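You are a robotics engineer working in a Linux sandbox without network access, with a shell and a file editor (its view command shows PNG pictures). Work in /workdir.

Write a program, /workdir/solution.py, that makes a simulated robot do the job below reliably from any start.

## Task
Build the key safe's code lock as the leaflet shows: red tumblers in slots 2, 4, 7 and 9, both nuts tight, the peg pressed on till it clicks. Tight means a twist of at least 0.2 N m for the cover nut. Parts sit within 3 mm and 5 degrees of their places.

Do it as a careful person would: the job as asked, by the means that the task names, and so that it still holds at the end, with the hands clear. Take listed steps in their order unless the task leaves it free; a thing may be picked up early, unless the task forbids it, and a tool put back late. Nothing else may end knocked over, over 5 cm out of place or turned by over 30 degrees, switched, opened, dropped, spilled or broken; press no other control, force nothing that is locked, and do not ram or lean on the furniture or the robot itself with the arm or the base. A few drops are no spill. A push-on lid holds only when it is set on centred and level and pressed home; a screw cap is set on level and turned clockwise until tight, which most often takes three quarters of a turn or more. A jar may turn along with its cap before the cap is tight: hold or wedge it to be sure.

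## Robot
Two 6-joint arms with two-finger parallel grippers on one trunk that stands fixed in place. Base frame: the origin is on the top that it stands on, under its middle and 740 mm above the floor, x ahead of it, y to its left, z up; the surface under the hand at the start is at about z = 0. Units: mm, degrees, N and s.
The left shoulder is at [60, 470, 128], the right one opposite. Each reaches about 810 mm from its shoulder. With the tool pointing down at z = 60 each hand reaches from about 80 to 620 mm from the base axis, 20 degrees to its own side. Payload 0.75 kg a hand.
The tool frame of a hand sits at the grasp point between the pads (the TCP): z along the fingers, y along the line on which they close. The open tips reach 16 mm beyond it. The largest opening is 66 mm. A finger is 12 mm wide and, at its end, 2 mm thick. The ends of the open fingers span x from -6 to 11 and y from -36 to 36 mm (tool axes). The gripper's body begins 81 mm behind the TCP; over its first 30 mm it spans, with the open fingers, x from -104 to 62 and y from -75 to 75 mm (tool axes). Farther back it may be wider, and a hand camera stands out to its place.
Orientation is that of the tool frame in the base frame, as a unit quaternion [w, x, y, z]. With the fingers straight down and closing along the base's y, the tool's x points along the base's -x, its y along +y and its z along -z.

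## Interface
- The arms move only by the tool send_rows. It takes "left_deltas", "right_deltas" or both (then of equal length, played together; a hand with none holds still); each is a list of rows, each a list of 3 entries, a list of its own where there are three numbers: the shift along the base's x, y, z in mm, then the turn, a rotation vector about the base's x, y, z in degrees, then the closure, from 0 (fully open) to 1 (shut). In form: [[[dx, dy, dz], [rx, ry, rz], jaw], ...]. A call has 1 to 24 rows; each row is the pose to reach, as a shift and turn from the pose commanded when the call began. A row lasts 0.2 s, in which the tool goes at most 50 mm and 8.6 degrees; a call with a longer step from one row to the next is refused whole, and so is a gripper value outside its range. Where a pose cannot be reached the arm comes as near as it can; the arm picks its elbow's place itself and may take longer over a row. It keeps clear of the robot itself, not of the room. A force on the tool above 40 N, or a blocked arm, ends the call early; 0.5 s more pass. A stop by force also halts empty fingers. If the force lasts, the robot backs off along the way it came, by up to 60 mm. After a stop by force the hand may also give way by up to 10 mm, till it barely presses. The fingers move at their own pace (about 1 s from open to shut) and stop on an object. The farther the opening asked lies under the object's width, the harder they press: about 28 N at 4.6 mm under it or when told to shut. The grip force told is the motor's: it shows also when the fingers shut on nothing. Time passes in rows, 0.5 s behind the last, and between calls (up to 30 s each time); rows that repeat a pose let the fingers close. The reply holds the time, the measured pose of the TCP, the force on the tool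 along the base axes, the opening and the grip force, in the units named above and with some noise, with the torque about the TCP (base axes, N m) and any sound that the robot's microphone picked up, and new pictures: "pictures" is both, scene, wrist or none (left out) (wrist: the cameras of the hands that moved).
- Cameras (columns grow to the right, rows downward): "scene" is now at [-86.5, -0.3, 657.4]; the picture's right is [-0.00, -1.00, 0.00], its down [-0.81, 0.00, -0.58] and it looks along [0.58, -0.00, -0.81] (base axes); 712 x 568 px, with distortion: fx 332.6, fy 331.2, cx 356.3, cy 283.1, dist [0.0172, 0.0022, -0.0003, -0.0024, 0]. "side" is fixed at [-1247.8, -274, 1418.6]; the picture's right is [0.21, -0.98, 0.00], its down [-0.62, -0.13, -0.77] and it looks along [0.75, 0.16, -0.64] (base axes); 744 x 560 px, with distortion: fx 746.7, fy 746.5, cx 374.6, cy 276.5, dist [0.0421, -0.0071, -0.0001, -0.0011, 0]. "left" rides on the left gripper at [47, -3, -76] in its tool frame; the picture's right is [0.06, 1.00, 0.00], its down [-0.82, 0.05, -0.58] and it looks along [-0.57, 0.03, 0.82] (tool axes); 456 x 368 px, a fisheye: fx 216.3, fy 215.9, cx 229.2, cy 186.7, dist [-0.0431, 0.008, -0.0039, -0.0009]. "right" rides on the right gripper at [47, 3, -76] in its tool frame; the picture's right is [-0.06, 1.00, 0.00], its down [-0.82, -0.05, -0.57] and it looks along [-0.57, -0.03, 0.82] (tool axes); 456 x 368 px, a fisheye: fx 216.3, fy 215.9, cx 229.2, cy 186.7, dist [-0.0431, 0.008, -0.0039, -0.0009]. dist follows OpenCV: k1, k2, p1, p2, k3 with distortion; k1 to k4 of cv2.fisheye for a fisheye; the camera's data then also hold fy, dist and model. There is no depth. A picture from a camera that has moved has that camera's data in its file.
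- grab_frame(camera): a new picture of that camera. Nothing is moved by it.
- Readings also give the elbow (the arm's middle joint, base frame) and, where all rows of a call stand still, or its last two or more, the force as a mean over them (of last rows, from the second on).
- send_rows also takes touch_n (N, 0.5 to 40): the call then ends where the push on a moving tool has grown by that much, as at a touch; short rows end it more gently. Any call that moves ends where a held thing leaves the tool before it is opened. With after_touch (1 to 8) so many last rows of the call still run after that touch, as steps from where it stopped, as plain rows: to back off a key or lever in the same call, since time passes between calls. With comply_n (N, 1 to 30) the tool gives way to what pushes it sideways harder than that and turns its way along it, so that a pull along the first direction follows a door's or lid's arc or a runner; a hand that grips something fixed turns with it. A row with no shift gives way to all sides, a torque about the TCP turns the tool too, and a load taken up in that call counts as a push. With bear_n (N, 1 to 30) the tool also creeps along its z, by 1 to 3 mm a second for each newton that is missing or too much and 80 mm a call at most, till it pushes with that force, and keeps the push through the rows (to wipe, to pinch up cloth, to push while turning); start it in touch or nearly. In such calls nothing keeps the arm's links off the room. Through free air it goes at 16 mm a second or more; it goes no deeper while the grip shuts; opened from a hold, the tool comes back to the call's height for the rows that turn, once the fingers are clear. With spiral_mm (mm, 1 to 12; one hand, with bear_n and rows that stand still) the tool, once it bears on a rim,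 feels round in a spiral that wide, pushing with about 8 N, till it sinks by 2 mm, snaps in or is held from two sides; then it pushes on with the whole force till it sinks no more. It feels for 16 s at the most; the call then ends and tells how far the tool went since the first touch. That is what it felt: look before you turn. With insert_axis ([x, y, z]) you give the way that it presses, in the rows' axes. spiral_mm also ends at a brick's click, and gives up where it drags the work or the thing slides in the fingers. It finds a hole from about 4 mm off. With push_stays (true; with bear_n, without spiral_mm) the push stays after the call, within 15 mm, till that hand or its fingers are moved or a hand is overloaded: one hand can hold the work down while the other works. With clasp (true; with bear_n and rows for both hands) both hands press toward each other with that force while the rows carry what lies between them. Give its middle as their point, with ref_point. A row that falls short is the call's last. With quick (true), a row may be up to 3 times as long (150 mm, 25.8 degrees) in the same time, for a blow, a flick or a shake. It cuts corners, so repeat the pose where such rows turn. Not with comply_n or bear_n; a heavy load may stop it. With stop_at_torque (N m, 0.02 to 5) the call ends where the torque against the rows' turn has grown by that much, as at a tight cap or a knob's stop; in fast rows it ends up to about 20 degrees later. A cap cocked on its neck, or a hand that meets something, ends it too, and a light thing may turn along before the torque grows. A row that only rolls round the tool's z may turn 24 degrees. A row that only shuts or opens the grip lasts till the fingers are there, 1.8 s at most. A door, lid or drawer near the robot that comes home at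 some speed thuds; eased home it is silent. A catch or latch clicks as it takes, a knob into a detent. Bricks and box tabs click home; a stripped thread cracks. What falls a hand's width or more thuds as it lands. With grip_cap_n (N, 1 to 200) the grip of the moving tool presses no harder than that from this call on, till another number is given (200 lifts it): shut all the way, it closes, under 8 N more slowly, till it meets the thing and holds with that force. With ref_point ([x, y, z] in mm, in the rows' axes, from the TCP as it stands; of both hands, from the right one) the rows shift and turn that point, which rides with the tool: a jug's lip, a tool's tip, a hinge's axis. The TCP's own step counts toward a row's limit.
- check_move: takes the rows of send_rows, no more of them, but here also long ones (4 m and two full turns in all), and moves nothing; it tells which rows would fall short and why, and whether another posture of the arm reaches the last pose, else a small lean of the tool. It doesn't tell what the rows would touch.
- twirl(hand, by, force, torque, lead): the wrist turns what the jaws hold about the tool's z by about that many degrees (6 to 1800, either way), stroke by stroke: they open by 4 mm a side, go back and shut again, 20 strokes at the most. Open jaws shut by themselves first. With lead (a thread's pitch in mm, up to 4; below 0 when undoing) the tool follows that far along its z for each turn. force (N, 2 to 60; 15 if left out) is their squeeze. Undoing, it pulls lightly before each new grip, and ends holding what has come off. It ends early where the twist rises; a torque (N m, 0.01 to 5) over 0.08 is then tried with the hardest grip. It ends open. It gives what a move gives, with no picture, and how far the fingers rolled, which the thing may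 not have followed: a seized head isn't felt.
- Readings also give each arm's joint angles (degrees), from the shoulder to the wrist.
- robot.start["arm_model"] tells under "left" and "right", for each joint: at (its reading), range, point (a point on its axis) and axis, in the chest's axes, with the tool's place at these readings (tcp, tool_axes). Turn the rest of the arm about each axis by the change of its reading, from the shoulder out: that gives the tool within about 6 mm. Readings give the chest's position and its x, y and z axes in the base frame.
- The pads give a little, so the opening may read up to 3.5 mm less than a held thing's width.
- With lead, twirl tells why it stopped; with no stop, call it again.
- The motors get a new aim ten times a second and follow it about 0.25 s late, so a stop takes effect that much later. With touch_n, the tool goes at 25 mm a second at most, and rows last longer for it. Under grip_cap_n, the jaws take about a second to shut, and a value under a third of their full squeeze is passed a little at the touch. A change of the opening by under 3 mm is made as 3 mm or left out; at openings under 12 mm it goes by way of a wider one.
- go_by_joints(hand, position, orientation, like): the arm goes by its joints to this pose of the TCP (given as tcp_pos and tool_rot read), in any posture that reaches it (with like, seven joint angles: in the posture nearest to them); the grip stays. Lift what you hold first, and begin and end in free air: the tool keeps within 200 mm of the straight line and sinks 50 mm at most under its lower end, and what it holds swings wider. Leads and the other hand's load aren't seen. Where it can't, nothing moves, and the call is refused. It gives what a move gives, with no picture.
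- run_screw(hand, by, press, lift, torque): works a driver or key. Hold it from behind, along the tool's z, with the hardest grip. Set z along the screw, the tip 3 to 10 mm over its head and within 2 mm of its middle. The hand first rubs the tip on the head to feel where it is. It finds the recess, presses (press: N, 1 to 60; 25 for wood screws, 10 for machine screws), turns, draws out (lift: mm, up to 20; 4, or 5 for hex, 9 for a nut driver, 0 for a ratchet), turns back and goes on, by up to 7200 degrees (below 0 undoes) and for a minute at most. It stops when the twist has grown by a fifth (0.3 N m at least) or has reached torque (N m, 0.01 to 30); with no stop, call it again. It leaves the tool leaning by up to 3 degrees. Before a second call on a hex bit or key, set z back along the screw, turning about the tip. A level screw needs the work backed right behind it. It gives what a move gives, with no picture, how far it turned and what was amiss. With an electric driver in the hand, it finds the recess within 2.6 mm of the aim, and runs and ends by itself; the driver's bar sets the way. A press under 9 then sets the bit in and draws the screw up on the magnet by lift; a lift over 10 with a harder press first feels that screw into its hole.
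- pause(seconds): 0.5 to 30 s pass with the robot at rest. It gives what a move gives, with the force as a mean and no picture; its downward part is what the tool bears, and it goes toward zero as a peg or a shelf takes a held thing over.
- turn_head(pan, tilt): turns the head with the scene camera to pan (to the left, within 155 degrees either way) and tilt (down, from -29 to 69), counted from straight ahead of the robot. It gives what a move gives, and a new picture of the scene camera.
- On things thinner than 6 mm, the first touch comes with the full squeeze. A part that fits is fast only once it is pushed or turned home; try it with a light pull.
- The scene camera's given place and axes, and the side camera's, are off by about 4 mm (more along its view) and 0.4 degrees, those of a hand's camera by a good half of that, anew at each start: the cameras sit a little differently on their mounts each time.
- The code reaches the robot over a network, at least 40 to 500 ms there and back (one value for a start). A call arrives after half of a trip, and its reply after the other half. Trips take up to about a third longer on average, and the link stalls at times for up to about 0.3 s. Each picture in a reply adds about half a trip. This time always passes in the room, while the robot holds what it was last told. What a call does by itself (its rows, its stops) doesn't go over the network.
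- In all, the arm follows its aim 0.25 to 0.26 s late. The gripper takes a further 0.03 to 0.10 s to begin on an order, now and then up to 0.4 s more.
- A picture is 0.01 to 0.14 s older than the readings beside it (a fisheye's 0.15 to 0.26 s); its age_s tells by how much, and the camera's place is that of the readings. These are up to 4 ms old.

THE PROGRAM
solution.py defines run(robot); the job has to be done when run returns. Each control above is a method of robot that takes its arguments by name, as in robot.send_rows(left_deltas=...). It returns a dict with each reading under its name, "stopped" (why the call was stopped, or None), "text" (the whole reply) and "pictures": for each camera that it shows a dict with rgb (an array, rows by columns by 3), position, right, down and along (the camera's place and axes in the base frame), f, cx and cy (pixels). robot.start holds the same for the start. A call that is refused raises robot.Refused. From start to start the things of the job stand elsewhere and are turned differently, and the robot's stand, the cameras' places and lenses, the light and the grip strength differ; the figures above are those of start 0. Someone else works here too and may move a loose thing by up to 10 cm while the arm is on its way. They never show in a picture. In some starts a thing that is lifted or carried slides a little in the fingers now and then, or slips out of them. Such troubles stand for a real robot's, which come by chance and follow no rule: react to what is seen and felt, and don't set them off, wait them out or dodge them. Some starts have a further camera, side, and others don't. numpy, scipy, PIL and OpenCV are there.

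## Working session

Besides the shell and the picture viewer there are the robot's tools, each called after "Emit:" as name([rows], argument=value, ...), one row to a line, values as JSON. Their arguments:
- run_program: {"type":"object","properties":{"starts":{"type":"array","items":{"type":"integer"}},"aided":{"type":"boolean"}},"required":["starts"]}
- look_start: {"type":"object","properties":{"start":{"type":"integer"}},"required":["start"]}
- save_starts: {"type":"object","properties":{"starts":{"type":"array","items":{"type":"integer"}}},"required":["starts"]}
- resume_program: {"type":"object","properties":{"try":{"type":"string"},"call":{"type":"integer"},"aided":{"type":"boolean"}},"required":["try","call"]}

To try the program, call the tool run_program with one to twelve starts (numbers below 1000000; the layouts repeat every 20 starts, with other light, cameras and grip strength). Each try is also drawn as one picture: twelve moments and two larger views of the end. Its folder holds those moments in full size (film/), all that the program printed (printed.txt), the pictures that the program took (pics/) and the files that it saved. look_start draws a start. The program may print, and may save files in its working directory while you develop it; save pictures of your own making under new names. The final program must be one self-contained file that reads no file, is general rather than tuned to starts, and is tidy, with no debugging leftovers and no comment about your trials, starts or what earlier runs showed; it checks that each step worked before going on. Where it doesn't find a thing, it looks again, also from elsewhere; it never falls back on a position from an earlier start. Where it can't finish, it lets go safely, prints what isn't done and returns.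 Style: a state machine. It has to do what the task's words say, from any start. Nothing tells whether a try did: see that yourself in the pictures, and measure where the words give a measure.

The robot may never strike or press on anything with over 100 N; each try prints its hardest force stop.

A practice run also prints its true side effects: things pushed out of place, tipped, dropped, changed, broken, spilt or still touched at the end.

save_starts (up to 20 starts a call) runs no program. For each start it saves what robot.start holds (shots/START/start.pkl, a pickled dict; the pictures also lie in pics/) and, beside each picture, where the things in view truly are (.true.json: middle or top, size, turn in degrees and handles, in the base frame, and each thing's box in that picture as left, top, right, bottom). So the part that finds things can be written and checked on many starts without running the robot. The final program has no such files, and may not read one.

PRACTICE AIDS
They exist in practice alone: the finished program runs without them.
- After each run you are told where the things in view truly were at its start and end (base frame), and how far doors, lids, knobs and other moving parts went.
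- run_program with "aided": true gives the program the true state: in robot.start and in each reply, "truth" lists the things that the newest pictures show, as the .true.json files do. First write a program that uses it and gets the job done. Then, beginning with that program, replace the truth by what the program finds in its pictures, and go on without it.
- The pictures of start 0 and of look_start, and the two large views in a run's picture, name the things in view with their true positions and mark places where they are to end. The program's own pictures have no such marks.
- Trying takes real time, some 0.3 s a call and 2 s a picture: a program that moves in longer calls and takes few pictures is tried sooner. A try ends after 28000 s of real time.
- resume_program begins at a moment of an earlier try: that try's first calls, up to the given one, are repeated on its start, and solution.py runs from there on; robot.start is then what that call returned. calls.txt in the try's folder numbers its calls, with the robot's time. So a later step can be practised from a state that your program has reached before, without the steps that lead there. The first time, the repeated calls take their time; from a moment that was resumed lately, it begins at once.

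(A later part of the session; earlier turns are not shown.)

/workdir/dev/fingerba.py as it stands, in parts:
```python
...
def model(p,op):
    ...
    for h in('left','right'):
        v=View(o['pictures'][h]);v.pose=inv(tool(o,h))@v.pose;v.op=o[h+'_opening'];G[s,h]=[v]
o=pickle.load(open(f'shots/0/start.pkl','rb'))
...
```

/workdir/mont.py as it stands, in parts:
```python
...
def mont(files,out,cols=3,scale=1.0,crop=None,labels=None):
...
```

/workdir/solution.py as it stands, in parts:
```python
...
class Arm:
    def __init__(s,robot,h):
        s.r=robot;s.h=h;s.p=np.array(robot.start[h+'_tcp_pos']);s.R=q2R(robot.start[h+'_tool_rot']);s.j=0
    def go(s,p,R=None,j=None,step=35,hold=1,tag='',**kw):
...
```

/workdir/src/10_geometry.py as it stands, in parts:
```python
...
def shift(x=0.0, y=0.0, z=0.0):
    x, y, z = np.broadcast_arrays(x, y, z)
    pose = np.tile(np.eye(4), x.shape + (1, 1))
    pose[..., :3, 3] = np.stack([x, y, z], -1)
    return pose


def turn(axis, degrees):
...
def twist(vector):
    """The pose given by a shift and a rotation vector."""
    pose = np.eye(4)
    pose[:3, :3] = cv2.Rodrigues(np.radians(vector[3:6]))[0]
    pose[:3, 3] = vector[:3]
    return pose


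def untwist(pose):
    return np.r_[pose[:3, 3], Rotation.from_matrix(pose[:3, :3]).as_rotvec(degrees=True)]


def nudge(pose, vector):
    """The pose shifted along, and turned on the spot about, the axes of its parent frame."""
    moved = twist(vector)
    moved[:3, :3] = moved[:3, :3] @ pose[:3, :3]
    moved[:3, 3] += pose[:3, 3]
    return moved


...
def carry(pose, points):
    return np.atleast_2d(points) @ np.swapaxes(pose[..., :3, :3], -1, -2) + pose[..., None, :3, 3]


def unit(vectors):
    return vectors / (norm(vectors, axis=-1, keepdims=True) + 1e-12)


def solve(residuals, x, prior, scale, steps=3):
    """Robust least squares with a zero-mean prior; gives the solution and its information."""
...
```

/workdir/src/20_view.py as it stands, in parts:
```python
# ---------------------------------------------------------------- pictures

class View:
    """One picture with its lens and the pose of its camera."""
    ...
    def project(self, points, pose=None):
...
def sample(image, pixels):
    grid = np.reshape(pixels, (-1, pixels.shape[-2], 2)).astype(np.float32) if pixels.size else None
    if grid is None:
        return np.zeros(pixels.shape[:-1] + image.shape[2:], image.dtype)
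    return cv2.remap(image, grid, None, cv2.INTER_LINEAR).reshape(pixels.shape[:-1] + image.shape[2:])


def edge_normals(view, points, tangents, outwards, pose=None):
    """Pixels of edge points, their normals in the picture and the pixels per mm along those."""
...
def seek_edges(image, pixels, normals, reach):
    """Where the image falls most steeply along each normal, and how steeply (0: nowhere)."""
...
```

View /workdir/tmp/a.png

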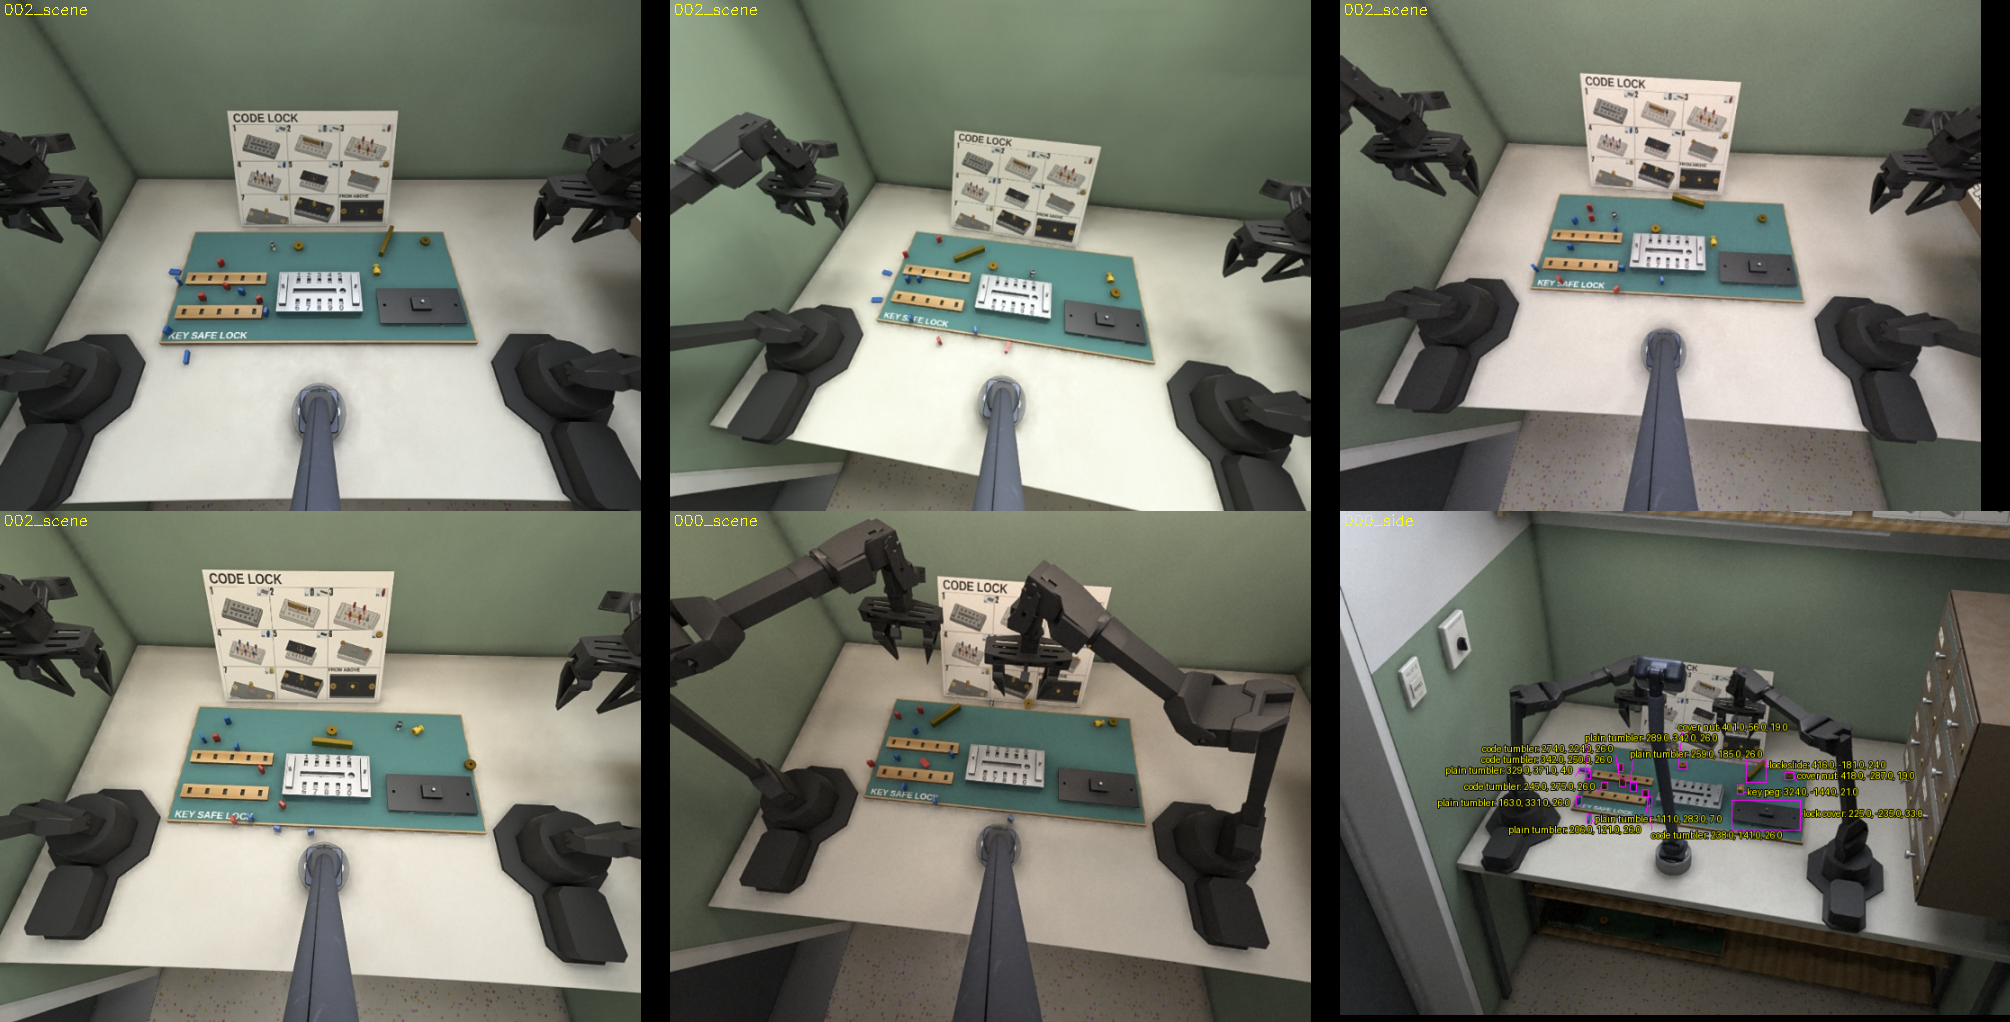

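```bash
cd /workdir && cat > src/30_board.py <<'E'
# ---------------------------------------------------------------- the board and the lock body

MAT_TOP, BODY_TOP, RAIL_TOP, RACK_TOP = 12.0, 37.0, 52.0, 21.3
SLOTS = {digit: (28.0 if i < 5 else -28.0, 50.0 - 25 * (i % 5))
         for i, digit in enumerate((1, 2, 3, 4, 5, 6, 7, 8, 9, 0))}
CODE = (2, 4, 7, 9)
CHANNEL, POCKET, STUDS = (0.0, 11.0), (0.0, -55.0), ((0.0, 83.0), (0.0, -83.0))
RACKS = ((-45.0, 230.0), (45.0, 230.0))


@dataclass(eq=False)
class Box:
    pose: np.ndarray
    half: np.ndarray


def block(centre, half_x, half_y, top, bottom=0.0):
    return Box(shift(*centre, (top + bottom) / 2), np.array([half_x, half_y, (top - bottom) / 2]))


BOARD = block((45, 0), 160, 350, MAT_TOP)
BODY = block((0, 0), 52, 98, BODY_TOP)
RACK_BOXES = [block(rack, 16, 98, RACK_TOP) for rack in RACKS]
RAILS = [block(stud, 39.4, 7.1, RAIL_TOP) for stud in STUDS]
STUD_BOXES = [block(stud, 3, 3, RAIL_TOP + 19) for stud in STUDS]
FIXTURES = [BOARD, BODY, *RACK_BOXES, *RAILS, *STUD_BOXES]


def in_boxes(boxes, points):
    """The points in each box's own frame, and the boxes' half sizes."""
    return carry(inv([box.pose for box in boxes]), points), np.array([box.half for box in boxes])[:, None]


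def distances(boxes, points):
    """Signed distance of every point from every box."""
    local, half = in_boxes(boxes, points)
    beyond = np.abs(local) - half
    return norm(np.maximum(beyond, 0), axis=-1) + np.minimum(beyond.max(-1), 0)


def hidden(eye, points, boxes, margin=1.5):
    """Which points lie behind one of the boxes; a box does not hide its own surface."""
    local, half = in_boxes(boxes, points)
    way = in_boxes(boxes, eye)[0] - local + 1e-9
    low, high = (-half - margin - local) / way, (half + margin - local) / way
    enter, leave = np.minimum(low, high).max(-1), np.maximum(low, high).min(-1)
    return ((enter > 0) & (enter < 1) & (leave > enter)).any(0)


def rim(centre, half_x, half_y, height, spacing, hole=False):
    """Edge points of a level rectangle: place, direction from bright to dark, kind."""
    rows = []
    for normal in np.array([(1, 0), (-1, 0), (0, 1), (0, -1)]):
        side = np.abs(normal[::-1]) * (half_x, half_y)
        for t in np.linspace(-1, 1, max(4, int(2 * side.max() / spacing) + 1))[1:-1]:
            rows.append([*(centre + normal * (half_x, half_y) + t * side), height, *(-normal if hole else normal), 0])
    return np.array(rows)


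def board_edges():
    """Long outlines, which show from afar, and rims that show only where a wall faces the camera."""
    outlines = [rim((45, 0), 156, 346, MAT_TOP, 10, hole=True), rim((0, 0), 52, 98, BODY_TOP, 6)]
    outlines += [rim(rack, 16, 98, RACK_TOP, 9) for rack in RACKS]
    rims = [rim(slot, 7.55, 4.7, BODY_TOP, 3, hole=True) for slot in SLOTS.values()]
    rims += [rim((x, y + 40 * i), 7.5, 4.5, RACK_TOP, 4, hole=True) for x, y in RACKS for i in range(-2, 3)]
    rims += [rim(CHANNEL, 6.6, 50.7, BODY_TOP, 6, hole=True)] + [rim(stud, 39.4, 7.1, RAIL_TOP, 7) for stud in STUDS]
    around = carry(turn(Z, np.arange(0, 360, 30)), [1, 0, 0])[:, 0]
    rims.append(np.c_[(*POCKET, BODY_TOP) + 7.6 * around, -around])
    return np.vstack(outlines), np.vstack(rims)


OUTLINES, RIMS = board_edges()
EDGE_BIAS = 0.14


def visible_edges(view, edges, boxes):
    points, outwards = edges[:, :3], edges[:, 3:]
    pixels, normals, gain = edge_normals(view, points, np.cross(outwards, [0, 0, 1]), outwards)
    seen = (sample(view.clear, pixels) > 0) & (gain > 0.25)
    seen[seen] = ~hidden(view.pose[:3, 3], points[seen], boxes)
    return points[seen], pixels[seen], normals[seen]


def search_turn(view, boxes):
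    """The turn of the camera that lays the long outlines best on the mat's borders."""
    points, _, normals = visible_edges(view, OUTLINES, boxes)
    red, green = view.rgb[..., 0], view.rgb[..., 1]
    off_mat = np.clip(10 * (red - green) / (red + green + 10) + 1, -1, 1) * view.clear
    off_mat = cv2.GaussianBlur(off_mat, (0, 0), 3)

    def score(vector):
        pixels = view.project(points, view.pose @ twist(vector))
        return np.sum(sample(off_mat, pixels - 4 * normals) - sample(off_mat, pixels + 4 * normals))

    steps = np.arange(-9.1, 9.2, 1.3)
    best = max(itertools.product([0], [0], [0], steps, steps, np.arange(-8, 8.1, 2)), key=score)
    return gap(view.pose, view.pose @ twist(best))


def register(view, boxes, covariance, lost=False):
    """Fits the board's edges. Gives the camera's correction and its information, or None."""
    guess = view.pose
    image = view.rgb[..., 0] / max(np.percentile(view.rgb[::4, ::4, 0], 90), 60)
    x = search_turn(view, boxes) if lost else np.zeros(6)
    for reach in (12, 8, 5, 3, 2, 2) if lost else (7, 4, 2, 2):
        view.pose = nudge(guess, x)
        to_eye = view.pose[:3, 3] - RIMS[:, :3]
        wall_pixels = 10 * view.focal[0] * np.sum(to_eye * RIMS[:, 3:], 1) / np.sum(to_eye ** 2, 1)
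        points, pixels, normals = visible_edges(view, np.vstack([OUTLINES, RIMS[wall_pixels > 3]]), boxes)
        view.pose, expected = guess, len(points)
        found, strength = seek_edges(image, pixels, normals, reach)
        points, found, normals = (a[strength > 0.03] for a in (points, found, normals))
        if len(points) < 15:
            return None

        def residuals(x):
            return np.sum((view.project(points, nudge(guess, x)) - found) * normals, 1) + EDGE_BIAS

        x, information = solve(residuals, x, inv(covariance) * 0.5, reach / 4)
    view.quality = (np.sum(np.abs(residuals(x)) < 1), expected)
    return (x, 2 * information) if np.sum(np.abs(residuals(x)) < 1) > 0.55 * expected else None


def find_base(view):
    """The robot's base in the board frame, from a picture of the head camera; None without a board."""
    red, green, blue = np.moveaxis(view.rgb + 5, -1, 0)
    mat = ((green > 1.3 * red) & (blue > 1.15 * red) & (blue < 1.3 * green)).astype(np.uint8)
    count, labels, stats, _ = cv2.connectedComponentsWithStats(cv2.morphologyEx(mat, cv2.MORPH_OPEN, np.ones((3, 3))))
    if count < 2:
        return None
    rows, columns = np.nonzero(labels == 1 + stats[1:, cv2.CC_STAT_AREA].argmax())
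    centre, size, angle = cv2.minAreaRect(view.hit(np.c_[columns, rows], MAT_TOP)[:, :2].astype(np.float32))
    angle = (angle + (90 if size[0] > size[1] else 0) + 90) % 180 - 90
    reported = view.pose
    view.pose = inv(shift(*centre) @ turn(Z, angle) @ shift(-BOARD.pose[0, 3])) @ reported
    fit = register(view, FIXTURES, np.diag([15, 15, 15, 1, 1, 1]) ** 2)
    if fit is None:
        return None
    view.pose = nudge(view.pose, fit[0])
    base = turn(Z, gap(reported, view.pose)[5])
    return shift(*(view.pose[:2, 3] - (base @ reported)[:2, 3])) @ base


E
cat > src/50_arm.py <<'E'
# ---------------------------------------------------------------- the arms

UPPER_ARM, FOREARM, WRIST_TO_TCP = np.array([59.55, 0.0, 300.0]), 300.0, 199.75
JOINT_LIMITS = np.array([[-150, -60, -74, -150, 8, -168], [150, 66, 83, 150, 121, 168]])
FULL_OPENING = 66.0
TIP = np.array([4.3, 0.0, 16.0])
DOWN = turn(Y, 180)


def chain(shoulder, q):
    """The frames of upper arm, forearm, wrist and tool in the base frame."""
    q = np.moveaxis(q, -1, 0)
    upper = shift(*shoulder) @ turn(Z, q[0]) @ turn(Y, q[1])
    fore = upper @ shift(*UPPER_ARM) @ turn(Y, q[2])
    wrist = fore @ shift(FOREARM) @ turn(X, q[3]) @ turn(Y, q[4])
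    return upper, fore, wrist, wrist @ turn(X, q[5]) @ shift(WRIST_TO_TCP) @ turn(Y, 90)


def inverse_chain(shoulder, tool):
    """The joint angles for tool poses in the base frame; out of reach, the elbow comes out straight."""
    wrist = tool[..., :3, 3] - WRIST_TO_TCP * tool[..., :3, 2] - shoulder
    out, up, reach, upper = np.hypot(wrist[..., 0], wrist[..., 1]), wrist[..., 2], norm(wrist, axis=-1), norm(UPPER_ARM)
    rise = np.arctan2(up, out) + np.arccos(np.clip((upper ** 2 + reach ** 2 - FOREARM ** 2) / (2 * upper * reach), -1, 1))
    waist = np.degrees(np.arctan2(wrist[..., 1], wrist[..., 0]))
    lean = np.degrees(np.arctan2(UPPER_ARM[2], UPPER_ARM[0]) - rise)
    slope = -np.degrees(np.arctan2(up - upper * np.sin(rise), out - upper * np.cos(rise)))
    m = turn(Y, -slope) @ turn(Z, -waist) @ tool @ turn(Y, -90)
    hand = np.degrees([np.arctan2(m[..., 1, 0], -m[..., 2, 0]), np.arccos(m[..., 0, 0].clip(-1, 1)),
                       np.arctan2(m[..., 0, 1], m[..., 0, 2])])
    return np.stack([waist, lean, slope - lean, *hand], -1)


def both_fingers(points, opening):
    """Points given on the finger at +y, measured from its pad, for both fingers in the tool frame."""
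    points = np.asarray(points) + (0, opening / 2, 0)
    return np.stack([points, points * (1, -1, 1)])


FINGER_EDGES = (((1.13, -0.9, 12.77), (-23.04, 5.67, -55), (1, 1, 0), 0.05, 0.9, 30),
                ((10.6, 1.19, 12.77), (21.22, 23.5, -40), (0, -1, 0), 0.06, 0.7, 20),
                ((1.13, -0.9, 12.77), (10.6, -0.9, 12.77), (0, 0, -1), 0.25, 0.75, 5),
                ((25.36, 7, -43.88), (25.36, 16, -43.88), (-1, 0, -1), 0, 1, 8))
FINGER_PIECES = (((-0.6, 0, 16), (9.3, 0, 16), (9.3, 2.4, 16), (21, 24, -40), (21, 5, -40), (-24, 6, -58), (-22, 30, -58)),
                 ((27, 5, -46), (27, 30, -46), (34, 7, -58), (34, 36, -58), (30, 7, -78), (30, 60, -78),
                  (-22, 7, -78), (-22, 60, -78), (-22, 6, -55)))


def find_mount(view, opening):
    """Corrects the camera's pose in the tool frame by the outline of the open fingers."""
    rows = [(np.add(a, t * np.subtract(b, a)), unit(np.subtract(b, a)), inward)
            for a, b, inward, first, last, count in FINGER_EDGES for t in np.linspace(first, last, count)]
    points, tangents, inwards = (both_fingers(column, width).reshape(-1, 3)
                                 for column, width in zip(zip(*rows), (opening, 0, 0)))
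    light = np.sqrt(np.minimum(view.rgb.max(2), 150))
    normals = edge_normals(view, points, tangents, inwards)[1]
    shifts = np.array(list(itertools.product(np.arange(-8.0, 8.1), repeat=3)))
    pixels = view.project(points - shifts[:, None])
    contrast = sample(light, pixels - 3 * normals) - 1.5 * sample(light, pixels + 3 * normals)
    x = np.r_[shifts[contrast.mean(1).argmax()], 0, 0, 0]
    for reach in (6, 4, 2, 2):
        pixels, normals, _ = edge_normals(view, points, tangents, inwards, nudge(view.pose, x))
        found, strength = seek_edges(light if reach > 2 else view.rgb.mean(2) / 10, pixels, normals, reach)
        normals *= (strength > 0.25)[:, None]
        x = solve(lambda x: np.sum((view.project(points, nudge(view.pose, x)) - found) * normals, 1),
                  x, np.diag([0.12, 0.12, 0.12, 8, 8, 8]), reach / 4)[0]
    return nudge(view.pose, x)


class Arm:
    """One arm: learns how its true pose differs from its readings, and how its joints trail a command."""

    OFFSET, PLAY, SAG, BASE = slice(0, 6), slice(6, 12), slice(12, 18), slice(18, 24)
    PLAY_SPREAD = np.array([0.08, 0.06, 0.08, 0.15, 0.15, 0.2])

    def __init__(self, robot, side):
        self.robot, self.side = robot, side
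        self.sign = 1 if side == "left" else -1
        self.shoulder = np.array([60.0, 470.0 * self.sign, 128.0])
        self.base = np.eye(4)
        self.error = np.zeros(24)
        self.error[self.SAG] = 0, 0, 0.6, 0.4, 0.3, 0
        self.spread = np.diag(np.r_[0.8, 0.7, 0.8, 2.2, 2.2, 2, self.PLAY_SPREAD, 0, 0.3, 0.4, 0.3, 0.3, 0,
                                    4, 4, 0.5, 0.03, 0.03, 0.4] ** 2)
        self.trail = np.array([[0, 0.4], [0, 0.85], [0, 0.5], [0, 0.35], [0, 0.35], [0, 0.45]])
        self.trail_spread = np.tile(np.diag([0.5, 0.2]) ** 2, (6, 1, 1))
        self.q, self.jaw = None, 0.0
        self.read(robot.start)
        self.command = self.q
        view = View(robot.start["pictures"][side])
        view.pose = inv(chain(self.shoulder, self.q)[3]) @ view.pose
        self.mount = find_mount(view, self.opening)

    def read(self, reply):
        w, x, y, z = reply[self.side + "_tool_rot"]
        reading = shift(*reply[self.side + "_tcp_pos"])
        reading[:3, :3] = Rotation.from_quat([x, y, z, w]).as_matrix()
        q = inverse_chain(self.shoulder, reading)
        if self.q is not None:
            keep = np.ones(24)
            keep[self.PLAY] = np.exp(-np.abs(q - self.q).mean() / 15 - 0.02)
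            self.error *= keep
            self.spread *= np.outer(keep, keep)
            self.spread[self.PLAY, self.PLAY] += np.diag((1 - keep[self.PLAY] ** 2) * self.PLAY_SPREAD ** 2)
        self.q, self.reply, self.opening = q, reply, reply[self.side + "_opening"]

    def deviation(self, q, error):
        """How far the joints truly stand from their readings."""
        upper, fore, wrist, tool = chain(self.shoulder, q)
        load = np.zeros(np.shape(q))
        load[..., 1], load[..., 2] = -upper[..., 2, 0], fore[..., 2, 2]
        moment = np.cross(tool[..., :3, 2], [0, 0, -1])
        load[..., 3], load[..., 4] = np.sum(moment * fore[..., :3, 0], -1), np.sum(moment * wrist[..., :3, 1], -1)
        return error[self.OFFSET] + error[self.PLAY] + error[self.SAG] * load

    def frames(self, q=None, error=None):
        q, error = self.q if q is None else q, self.error if error is None else error
        base = nudge(self.base, error[self.BASE])
        return [base @ frame for frame in chain(self.shoulder, q + self.deviation(q, error))]

    def tool(self, q=None, error=None):
        return self.frames(q, error)[3]

    def joints(self, tool):
        """The readings at which the tool truly has these poses."""
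        q = inverse_chain(self.shoulder, inv(nudge(self.base, self.error[self.BASE])) @ tool)
        return q - self.deviation(q, self.error)

    def look(self, boxes):
        """A picture of the hand camera; what it shows of the board corrects the arm's model."""
        pictures = self.reply.get("pictures") or {}
        if self.side not in pictures:
            pictures = self.robot.grab_frame(camera=self.side)["pictures"]
        view = View(pictures[self.side])
        self.reply = {**self.reply, "pictures": {}}
        for piece in FINGER_PIECES:
            for finger in both_fingers(piece, self.opening):
                between = (finger + finger[:, None]).reshape(-1, 3) / 2
                cv2.fillConvexPoly(view.clear, cv2.convexHull(view.project(between, self.mount).astype(np.int32)), 0)
        view.clear = cv2.erode(view.clear, np.ones((7, 7)), borderValue=0)
        view.pose = self.tool() @ self.mount
        jacobian = np.array([gap(view.pose, self.tool(error=self.error + step) @ self.mount)
                             for step in np.eye(24) * 0.01]).T * 100
        covariance = jacobian @ self.spread @ jacobian.T
        fit = register(view, boxes, covariance, lost=np.trace(covariance[3:, 3:]) > 2)
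        if fit is not None:
            view.pose = nudge(view.pose, fit[0])
            cross = self.spread @ jacobian.T
            for _ in range(2):
                self.error += cross @ np.linalg.solve(covariance, gap(self.tool() @ self.mount, view.pose))
            self.spread -= cross @ np.linalg.solve(np.eye(6) + fit[1] @ covariance, fit[1]) @ cross.T
        view.fit = fit
        view.tool = self.tool()
        return view

    def drive(self, path, opening=None, rest=0, picture=False, **options):
        """Plays joint targets, one to a row, each led by what the joints are known to trail."""
        if opening is not None:
            self.jaw = float(np.clip(1 - opening / FULL_OPENING, 0, 1))
        path = np.atleast_2d(path)
        heading = np.tanh(np.diff(np.vstack([self.q, path]), axis=0) / 0.04)
        commands = path + self.trail[:, 0] + heading * self.trail[:, 1]
        before = self.q
        self.play(list(commands) + [commands[-1]] * (rest + picture), picture, **options)
        return heading[-1], np.abs(self.q - before)

    def play(self, commands, picture=False, **options):
        poses = [chain(self.shoulder, self.command)[3]]
        for start, end in zip([self.command] + commands, commands):
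            step = gap(poses[-1], chain(self.shoulder, end)[3])
            count = int(max(norm(step[:3]) / 44, norm(step[3:]) / 7.6)) + 1
            poses.extend(chain(self.shoulder, np.linspace(start, end, count + 1)[1:])[3])
        for first in range(0, len(poses) - 1, 24):
            steps = [gap(poses[first], pose) for pose in poses[first + 1:first + 25]]
            if picture and first + 25 >= len(poses):
                options["pictures"] = "wrist"
            rows = [[step[:3].tolist(), step[3:].tolist(), self.jaw] for step in steps]
            self.read(self.robot.send_rows(**{self.side + "_deltas": rows}, **options))
            if self.reply["stopped"]:
                self.command = self.q
                return
        self.command = commands[-1]

    def learn_trail(self, heading, travel):
        for j in range(6):
            self.trail_spread[j, 0, 0] += 1e-4 + 1e-3 * travel[:3].mean()
            if abs(heading[j]) > 0.9 and travel[j] > 0.05:
                row = np.array([1, heading[j]])
                cross = self.trail_spread[j] @ row
                gain = cross / (row @ cross + 0.12 ** 2)
                self.trail[j] += gain * (self.command[j] - self.q[j] - row @ self.trail[j])
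                self.trail_spread[j] -= np.outer(gain, cross)

    def move(self, path, **options):
        """Drives through free air."""
        motion = self.drive(path, **options)
        if not self.reply["stopped"]:
            self.learn_trail(*motion)

    def line(self, goal, step=12.0, start=None):
        """Joint targets along the straight line to a tool pose."""
        start = self.tool() if start is None else start
        way = gap(start, goal)
        count = int(max(norm(way[:3]) / step, norm(way[3:]) / 6)) + 1
        return self.joints(np.array([nudge(start, way * (i + 1) / count) for i in range(count)]))


E
cat > dev/rec.py <<'E'
import pickle, time, traceback
np.set_printoptions(precision=2,suppress=True,linewidth=200)
class Rec:
    def __init__(s,r): s.r=r;s.start=r.start;s.Refused=r.Refused;s.f=open('log.pkl','wb');s.n=0;s.dump('start',{},r.start)
    def dump(s,*a): pickle.dump(a,s.f);s.f.flush()
    def note(s,tag,**k): s.dump('note',tag,k)
    def __getattr__(s,n):
        def f(**k):
            s.n+=1
            try: o=getattr(s.r,n)(**k)
            except s.Refused as e: s.dump(n,k,str(e));raise
            s.dump(n,k,o);return o
        return f
def extra(o):
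    return ' | '.join(l for l in o['text'].split('\n') if not l.startswith(('clock','left_','right_','chest','head pan','left joints allow','right joints allow','stops so far','hardest press')))
def load(d):
    out=[];f=open(d+'/log.pkl','rb')
    while 1:
        try: out.append(pickle.load(f))
        except EOFError: return out
E
cat > dev/e1.py <<'E'
def run(robot):
    robot=Rec(robot);rng=np.random.default_rng(2)
    arms=[Arm(robot,h) for h in('left','right')]
    base=find_base(View(robot.start['pictures']['scene']));print(untwist(base))
    for a in arms:
        a.base=base;v=a.look(FIXTURES)
        a.park=np.array([-8*a.sign,-8,10,0,88,-8*a.sign]);a.move(a.park)
    for a in arms:
        def go(T,tag,op=None,line=False):
            a.move(a.line(T) if line else a.joints(T),picture=True,opening=op,rest=0 if op is None else 4)
            e0=gap(T,a.tool());v=a.look(FIXTURES)
            robot.note(tag,h=a.side,e0=e0,e1=gap(T,a.tool()),q=a.q,cam=v.pose,fit=v.fit,quality=getattr(v,'quality',0),trail=a.trail.copy(),err=a.error.copy(),mount=a.mount,base=base,T=T)
        for op,y in((66,250),(40,200),(15,150),(0,100),(66,50)): go(shift(60,y*a.sign,130)@DOWN,'op',op)
        for k in range(10):
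            T=shift(*(rng.uniform(-1,1,3)*[40,50,10]+[0,90*a.sign,125]))@turn(Z,rng.uniform(-100,40)*a.sign)@turn(Y,rng.uniform(-40,40))@DOWN
            q=a.joints(T)
            if (q>JOINT_LIMITS[0]).all() and (q<JOINT_LIMITS[1]).all(): go(T,'big')
        T0=shift(20,10*a.sign,85)@DOWN
        go(shift(0,0,40)@T0,'big');go(T0,'big',line=True)
        for k in range(16): go(shift(*rng.uniform(-1.5,1.5,3))@T0,'small',line=True)
        for k in range(4):
            go(shift(0,0,-10)@T0,'down',line=True);go(T0,'up',line=True)
        go(shift(0,0,60)@T0,'big')
        a.move(a.park)
E
cat src/{10,20,30,50}*.py dev/rec.py dev/e1.py > solution.py
cat > tmp/an.py <<'E'
exec(open('solution.py').read())
class R: pass
for s in range(20):
    r=R();r.start=pickle.load(open(f'shots/{s}/start.pkl','rb'));t=time.time()
    v=View(r.start['pictures']['scene']);b=find_base(v);print(s,None if b is None else untwist(b),v.quality,end=' ')
    for h in('left','right'):
        a=Arm(r,h);a.base=b;v=a.look(FIXTURES);print(v.quality,v.fit and v.fit[0],end=' ')
    print(round(time.time()-t,1))
E
python tmp/an.py | sed 's/np.int64//g'
```

```text
0 [-254.73   -3.18    0.      0.      0.      0.19] ((372), 378) ((249), 253) [ 4.35  6.25  5.44 -1.28  1.51  2.09] ((165), 167) [ 1.54  3.6   2.07  1.74 -0.22 -2.64] 0.4
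1 [-260.09   -3.81    0.      0.      0.     -0.22] ((375), 378) ((172), 173) [ 5.59  3.39 -1.12  1.34 -2.43 -1.48] ((169), 169) [ 2.38  6.97 -0.37  2.15 -1.55  1.3 ] 0.3
2 [-255.18   -1.34    0.      0.      0.     -0.29] ((366), 378) ((264), 266) [ 2.43  5.13  3.65 -2.15  1.88  1.04] ((217), 220) [ 5.78 -2.33  3.22 -0.48  1.71  2.09] 0.3
3 None ((95), 304) Traceback (most recent call last):
  File "/workdir/tmp/an.py", line 7, in <module>
    a=Arm(r,h);a.base=b;v=a.look(FIXTURES);print(v.quality,v.fit and v.fit[0],end=' ')
                          ~~~~~~^^^^^^^^^^
  File "<string>", line 440, in look
  File "<string>", line 421, in tool
  File "<string>", line 417, in frames
  File "<string>", line 53, in nudge
TypeError: 'NoneType' object is not subscriptable
```

```bash
cd /workdir && cat > tmp/an.py <<'E'
exec(open('solution.py').read())
import sys;sys.path.insert(0,'.');from mont import mont
class R: pass
ims=[]
for s in range(20):
    r=R();r.start=pickle.load(open(f'shots/{s}/start.pkl','rb'));t=time.time()
    v=View(r.start['pictures']['scene']);x0=205 if s in(4,10,18) else 305 if s in(7,11,15,16) else 255
    g=np.array([(x+x0,y,12) for x in range(80,190,10) for y in range(-300,300,20)],float);w=np.array([(x0-140,y,0) for y in range(-300,-100,10)],float)
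    print(s,np.median(sample(v.rgb,v.project(g)),0),np.median(sample(v.rgb,v.project(w)),0),end=' ')
    b=find_base(v);print(None if b is None else untwist(b),v.quality,end=' ')
    if b is None: print();ims.append(r.start['pictures']['scene']['rgb'][...,::-1]);continue
    for h in('left','right'):
        a=Arm(r,h);a.base=b;v=a.look(FIXTURES);uv=v.project(g-[x0,0,0]);print(v.quality,np.median(sample(v.rgb,uv)[sample(v.clear,uv)>0],0),end=' ')
    print(round(time.time()-t,1))
mont(ims,'tmp/a.png',3,.7)
E
python tmp/an.py | sed 's/np.int64//g'
```

```text
0 [ 71.03 106.97 104.89] [204.22 203.37 194.9 ] [-254.73   -3.18    0.      0.      0.      0.19] ((372), 378) ((249), 253) [58.11 85.96 84.04] ((165), 167) [ 78.88 116.9  107.89] 0.4
1 [ 85.48 129.23 122.39] [234.72 234.64 218.83] [-260.09   -3.81    0.      0.      0.     -0.22] ((375), 378) ((172), 173) [ 84.86 125.27 120.64] ((169), 169) [ 81.29 121.81 112.49] 0.3
2 [ 83.51 119.47 118.17] [221.42 212.24 205.44] [-255.18   -1.34    0.      0.      0.     -0.29] ((366), 378) ((264), 266) [ 89.28 130.75 129.94] ((217), 220) [64.87 95.21 94.37] 0.3
3 [ 84.31 113.7  103.89] [235.23 213.6  190.7 ] None ((95), 304) 
4 [ 83.54 120.66 112.55] [226.19 221.1  206.31] [-206.33   -2.08    0.      0.      0.      0.11] ((373), 378) ((215), 215) [ 85.06 129.02 125.81] ((133), 136) [ 91.19 131.73 120.71] 0.3
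5 [ 80.58 116.2  110.39] [236.11 224.88 207.31] [-249.81   -3.53    0.      0.      0.     -0.59] ((371), 378) ((238), 240) [ 78.67 112.41 104.73] ((197), 200) [ 76.63 107.99  96.43] 0.3
6 [ 75.37 105.32  94.57] [220.77 207.75 185.97] [-256.66    0.63    0.      0.      0.     -0.13] ((371), 378) ((251), 254) [69.26 98.53 90.33] ((179), 181) [ 76.63 111.59 104.16] 0.3
7 [64.15 99.13 98.7 ] [176.49 182.64 182.79] [-303.42    1.04    0.      0.      0.      0.15] ((303), 304) ((286), 289) [ 75.47 113.72 108.11] ((281), 282) [ 66.1  100.97  99.11] 0.4
8 [101.79 136.81 125.59] [251.03 230.07 210.24] [-259.44   -6.61    0.      0.      0.      0.07] ((374), 378) ((175), 175) [109.87 152.38 138.33] ((146), 150) [ 93.58 135.9  127.51] 0.3
9 [ 82.18 125.03 114.06] [222.72 223.91 198.78] [-254.27   -2.53    0.      0.      0.      0.29] ((372), 378) ((256), 258) [ 88.3  125.85 116.58] ((158), 159) [ 89.34 130.76 125.59] 0.3
10 [68.45 98.85 91.62] [220.83 213.61 193.89] [-203.25   -0.14    0.      0.      0.      0.56] ((371), 378) ((224), 226) [ 69.43 105.79 101.28] ((139), 141) [ 79.52 114.64 107.1 ] 0.3
11 [ 96.39 134.75 125.56] [230.19 215.65 192.96] [-307.26   -3.14    0.      0.      0.     -0.26] ((307), 314) ((229), 231) [ 92.41 134.44 127.6 ] ((224), 225) [ 90.65 123.89 113.79] 0.3
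12 [ 74.85 109.71 104.32] [201.31 193.35 177.14] [-248.96   -2.86    0.      0.      0.      0.27] ((375), 378) ((197), 198) [ 72.98 102.1   95.35] ((143), 143) [ 76.27 111.05 105.5 ] 0.3
13 [ 72.29 101.43  92.42] [176.84 165.38 143.4 ] [-254.53   -3.81    0.      0.      0.     -0.1 ] ((366), 372) ((260), 264) [ 87.01 117.47 107.81] ((208), 213) [ 78.8  107.36  96.52] 0.3
14 [ 83.44 123.7  119.14] [218.66 213.24 199.3 ] [-251.01    4.97    0.      0.      0.     -0.26] ((372), 378) ((276), 276) [ 91.64 139.36 134.63] ((136), 136) [ 83.92 122.12 114.25] 0.3
15 [70.68 98.26 88.37] [183.15 170.81 147.76] [-305.03   -2.      0.      0.      0.     -0.29] ((369), 372) ((291), 292) [66.24 95.14 87.54] ((247), 247) [65.37 90.73 84.04] 0.3
16 [ 73.05 105.05  96.31] [177.49 167.19 147.19] [-301.47   -4.51    0.      0.      0.     -0.26] ((303), 304) ((264), 266) [ 76.7  110.88 102.26] ((279), 280) [65.17 95.16 84.76] 0.3
17 [ 79.8  120.24 116.84] [188.38 186.77 176.35] [-257.1    -2.98    0.      0.      0.     -0.08] ((373), 378) ((208), 209) [ 76.73 114.25 111.24] ((261), 264) [ 81.38 121.46 117.52] 0.3
18 [71.04 99.01 91.69] [173.94 162.04 147.45] [-210.27    0.47    0.      0.      0.      0.1 ] ((377), 378) ((153), 153) [ 94.67 128.36 116.22] ((180), 180) [ 89.1  123.33 113.88] 0.3
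19 [ 80.44 110.29 104.88] [218.4  200.16 182.71] [-259.39   -4.03    0.      0.      0.     -0.04] ((372), 378) ((266), 267) [ 80.36 114.41 107.19] ((126), 128) [ 80.33 110.98 101.21] 0.3
```

View /workdir/tmp/a.png

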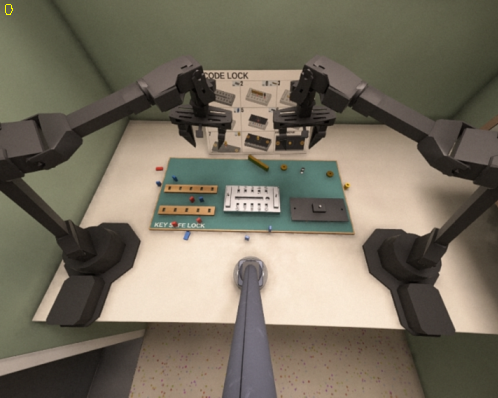

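```bash
cd /workdir && python - <<'E'
s=open('src/30_board.py').read()
s=s.replace('''    red, green, blue = np.moveaxis(view.rgb + 5, -1, 0)
    mat = ((green > 1.3 * red) & (blue > 1.15 * red) & (blue < 1.3 * green)).astype(np.uint8)
''','''    white = np.median(view.rgb[view.rgb[..., 2] >= np.percentile(view.rgb[..., 2], 88)], 0)
    red, green, blue = np.moveaxis((view.rgb + 5) / white, -1, 0)
    mat = ((green > 1.27 * red) & (blue > 1.27 * red) & (blue < 1.35 * green)).astype(np.uint8)
''')
open('src/30_board.py','w').write(s)
E
cat src/{10,20,30,50}*.py dev/rec.py dev/e1.py > solution.py; python tmp/an.py 2>&1 | grep -c None
```

```text
0
```

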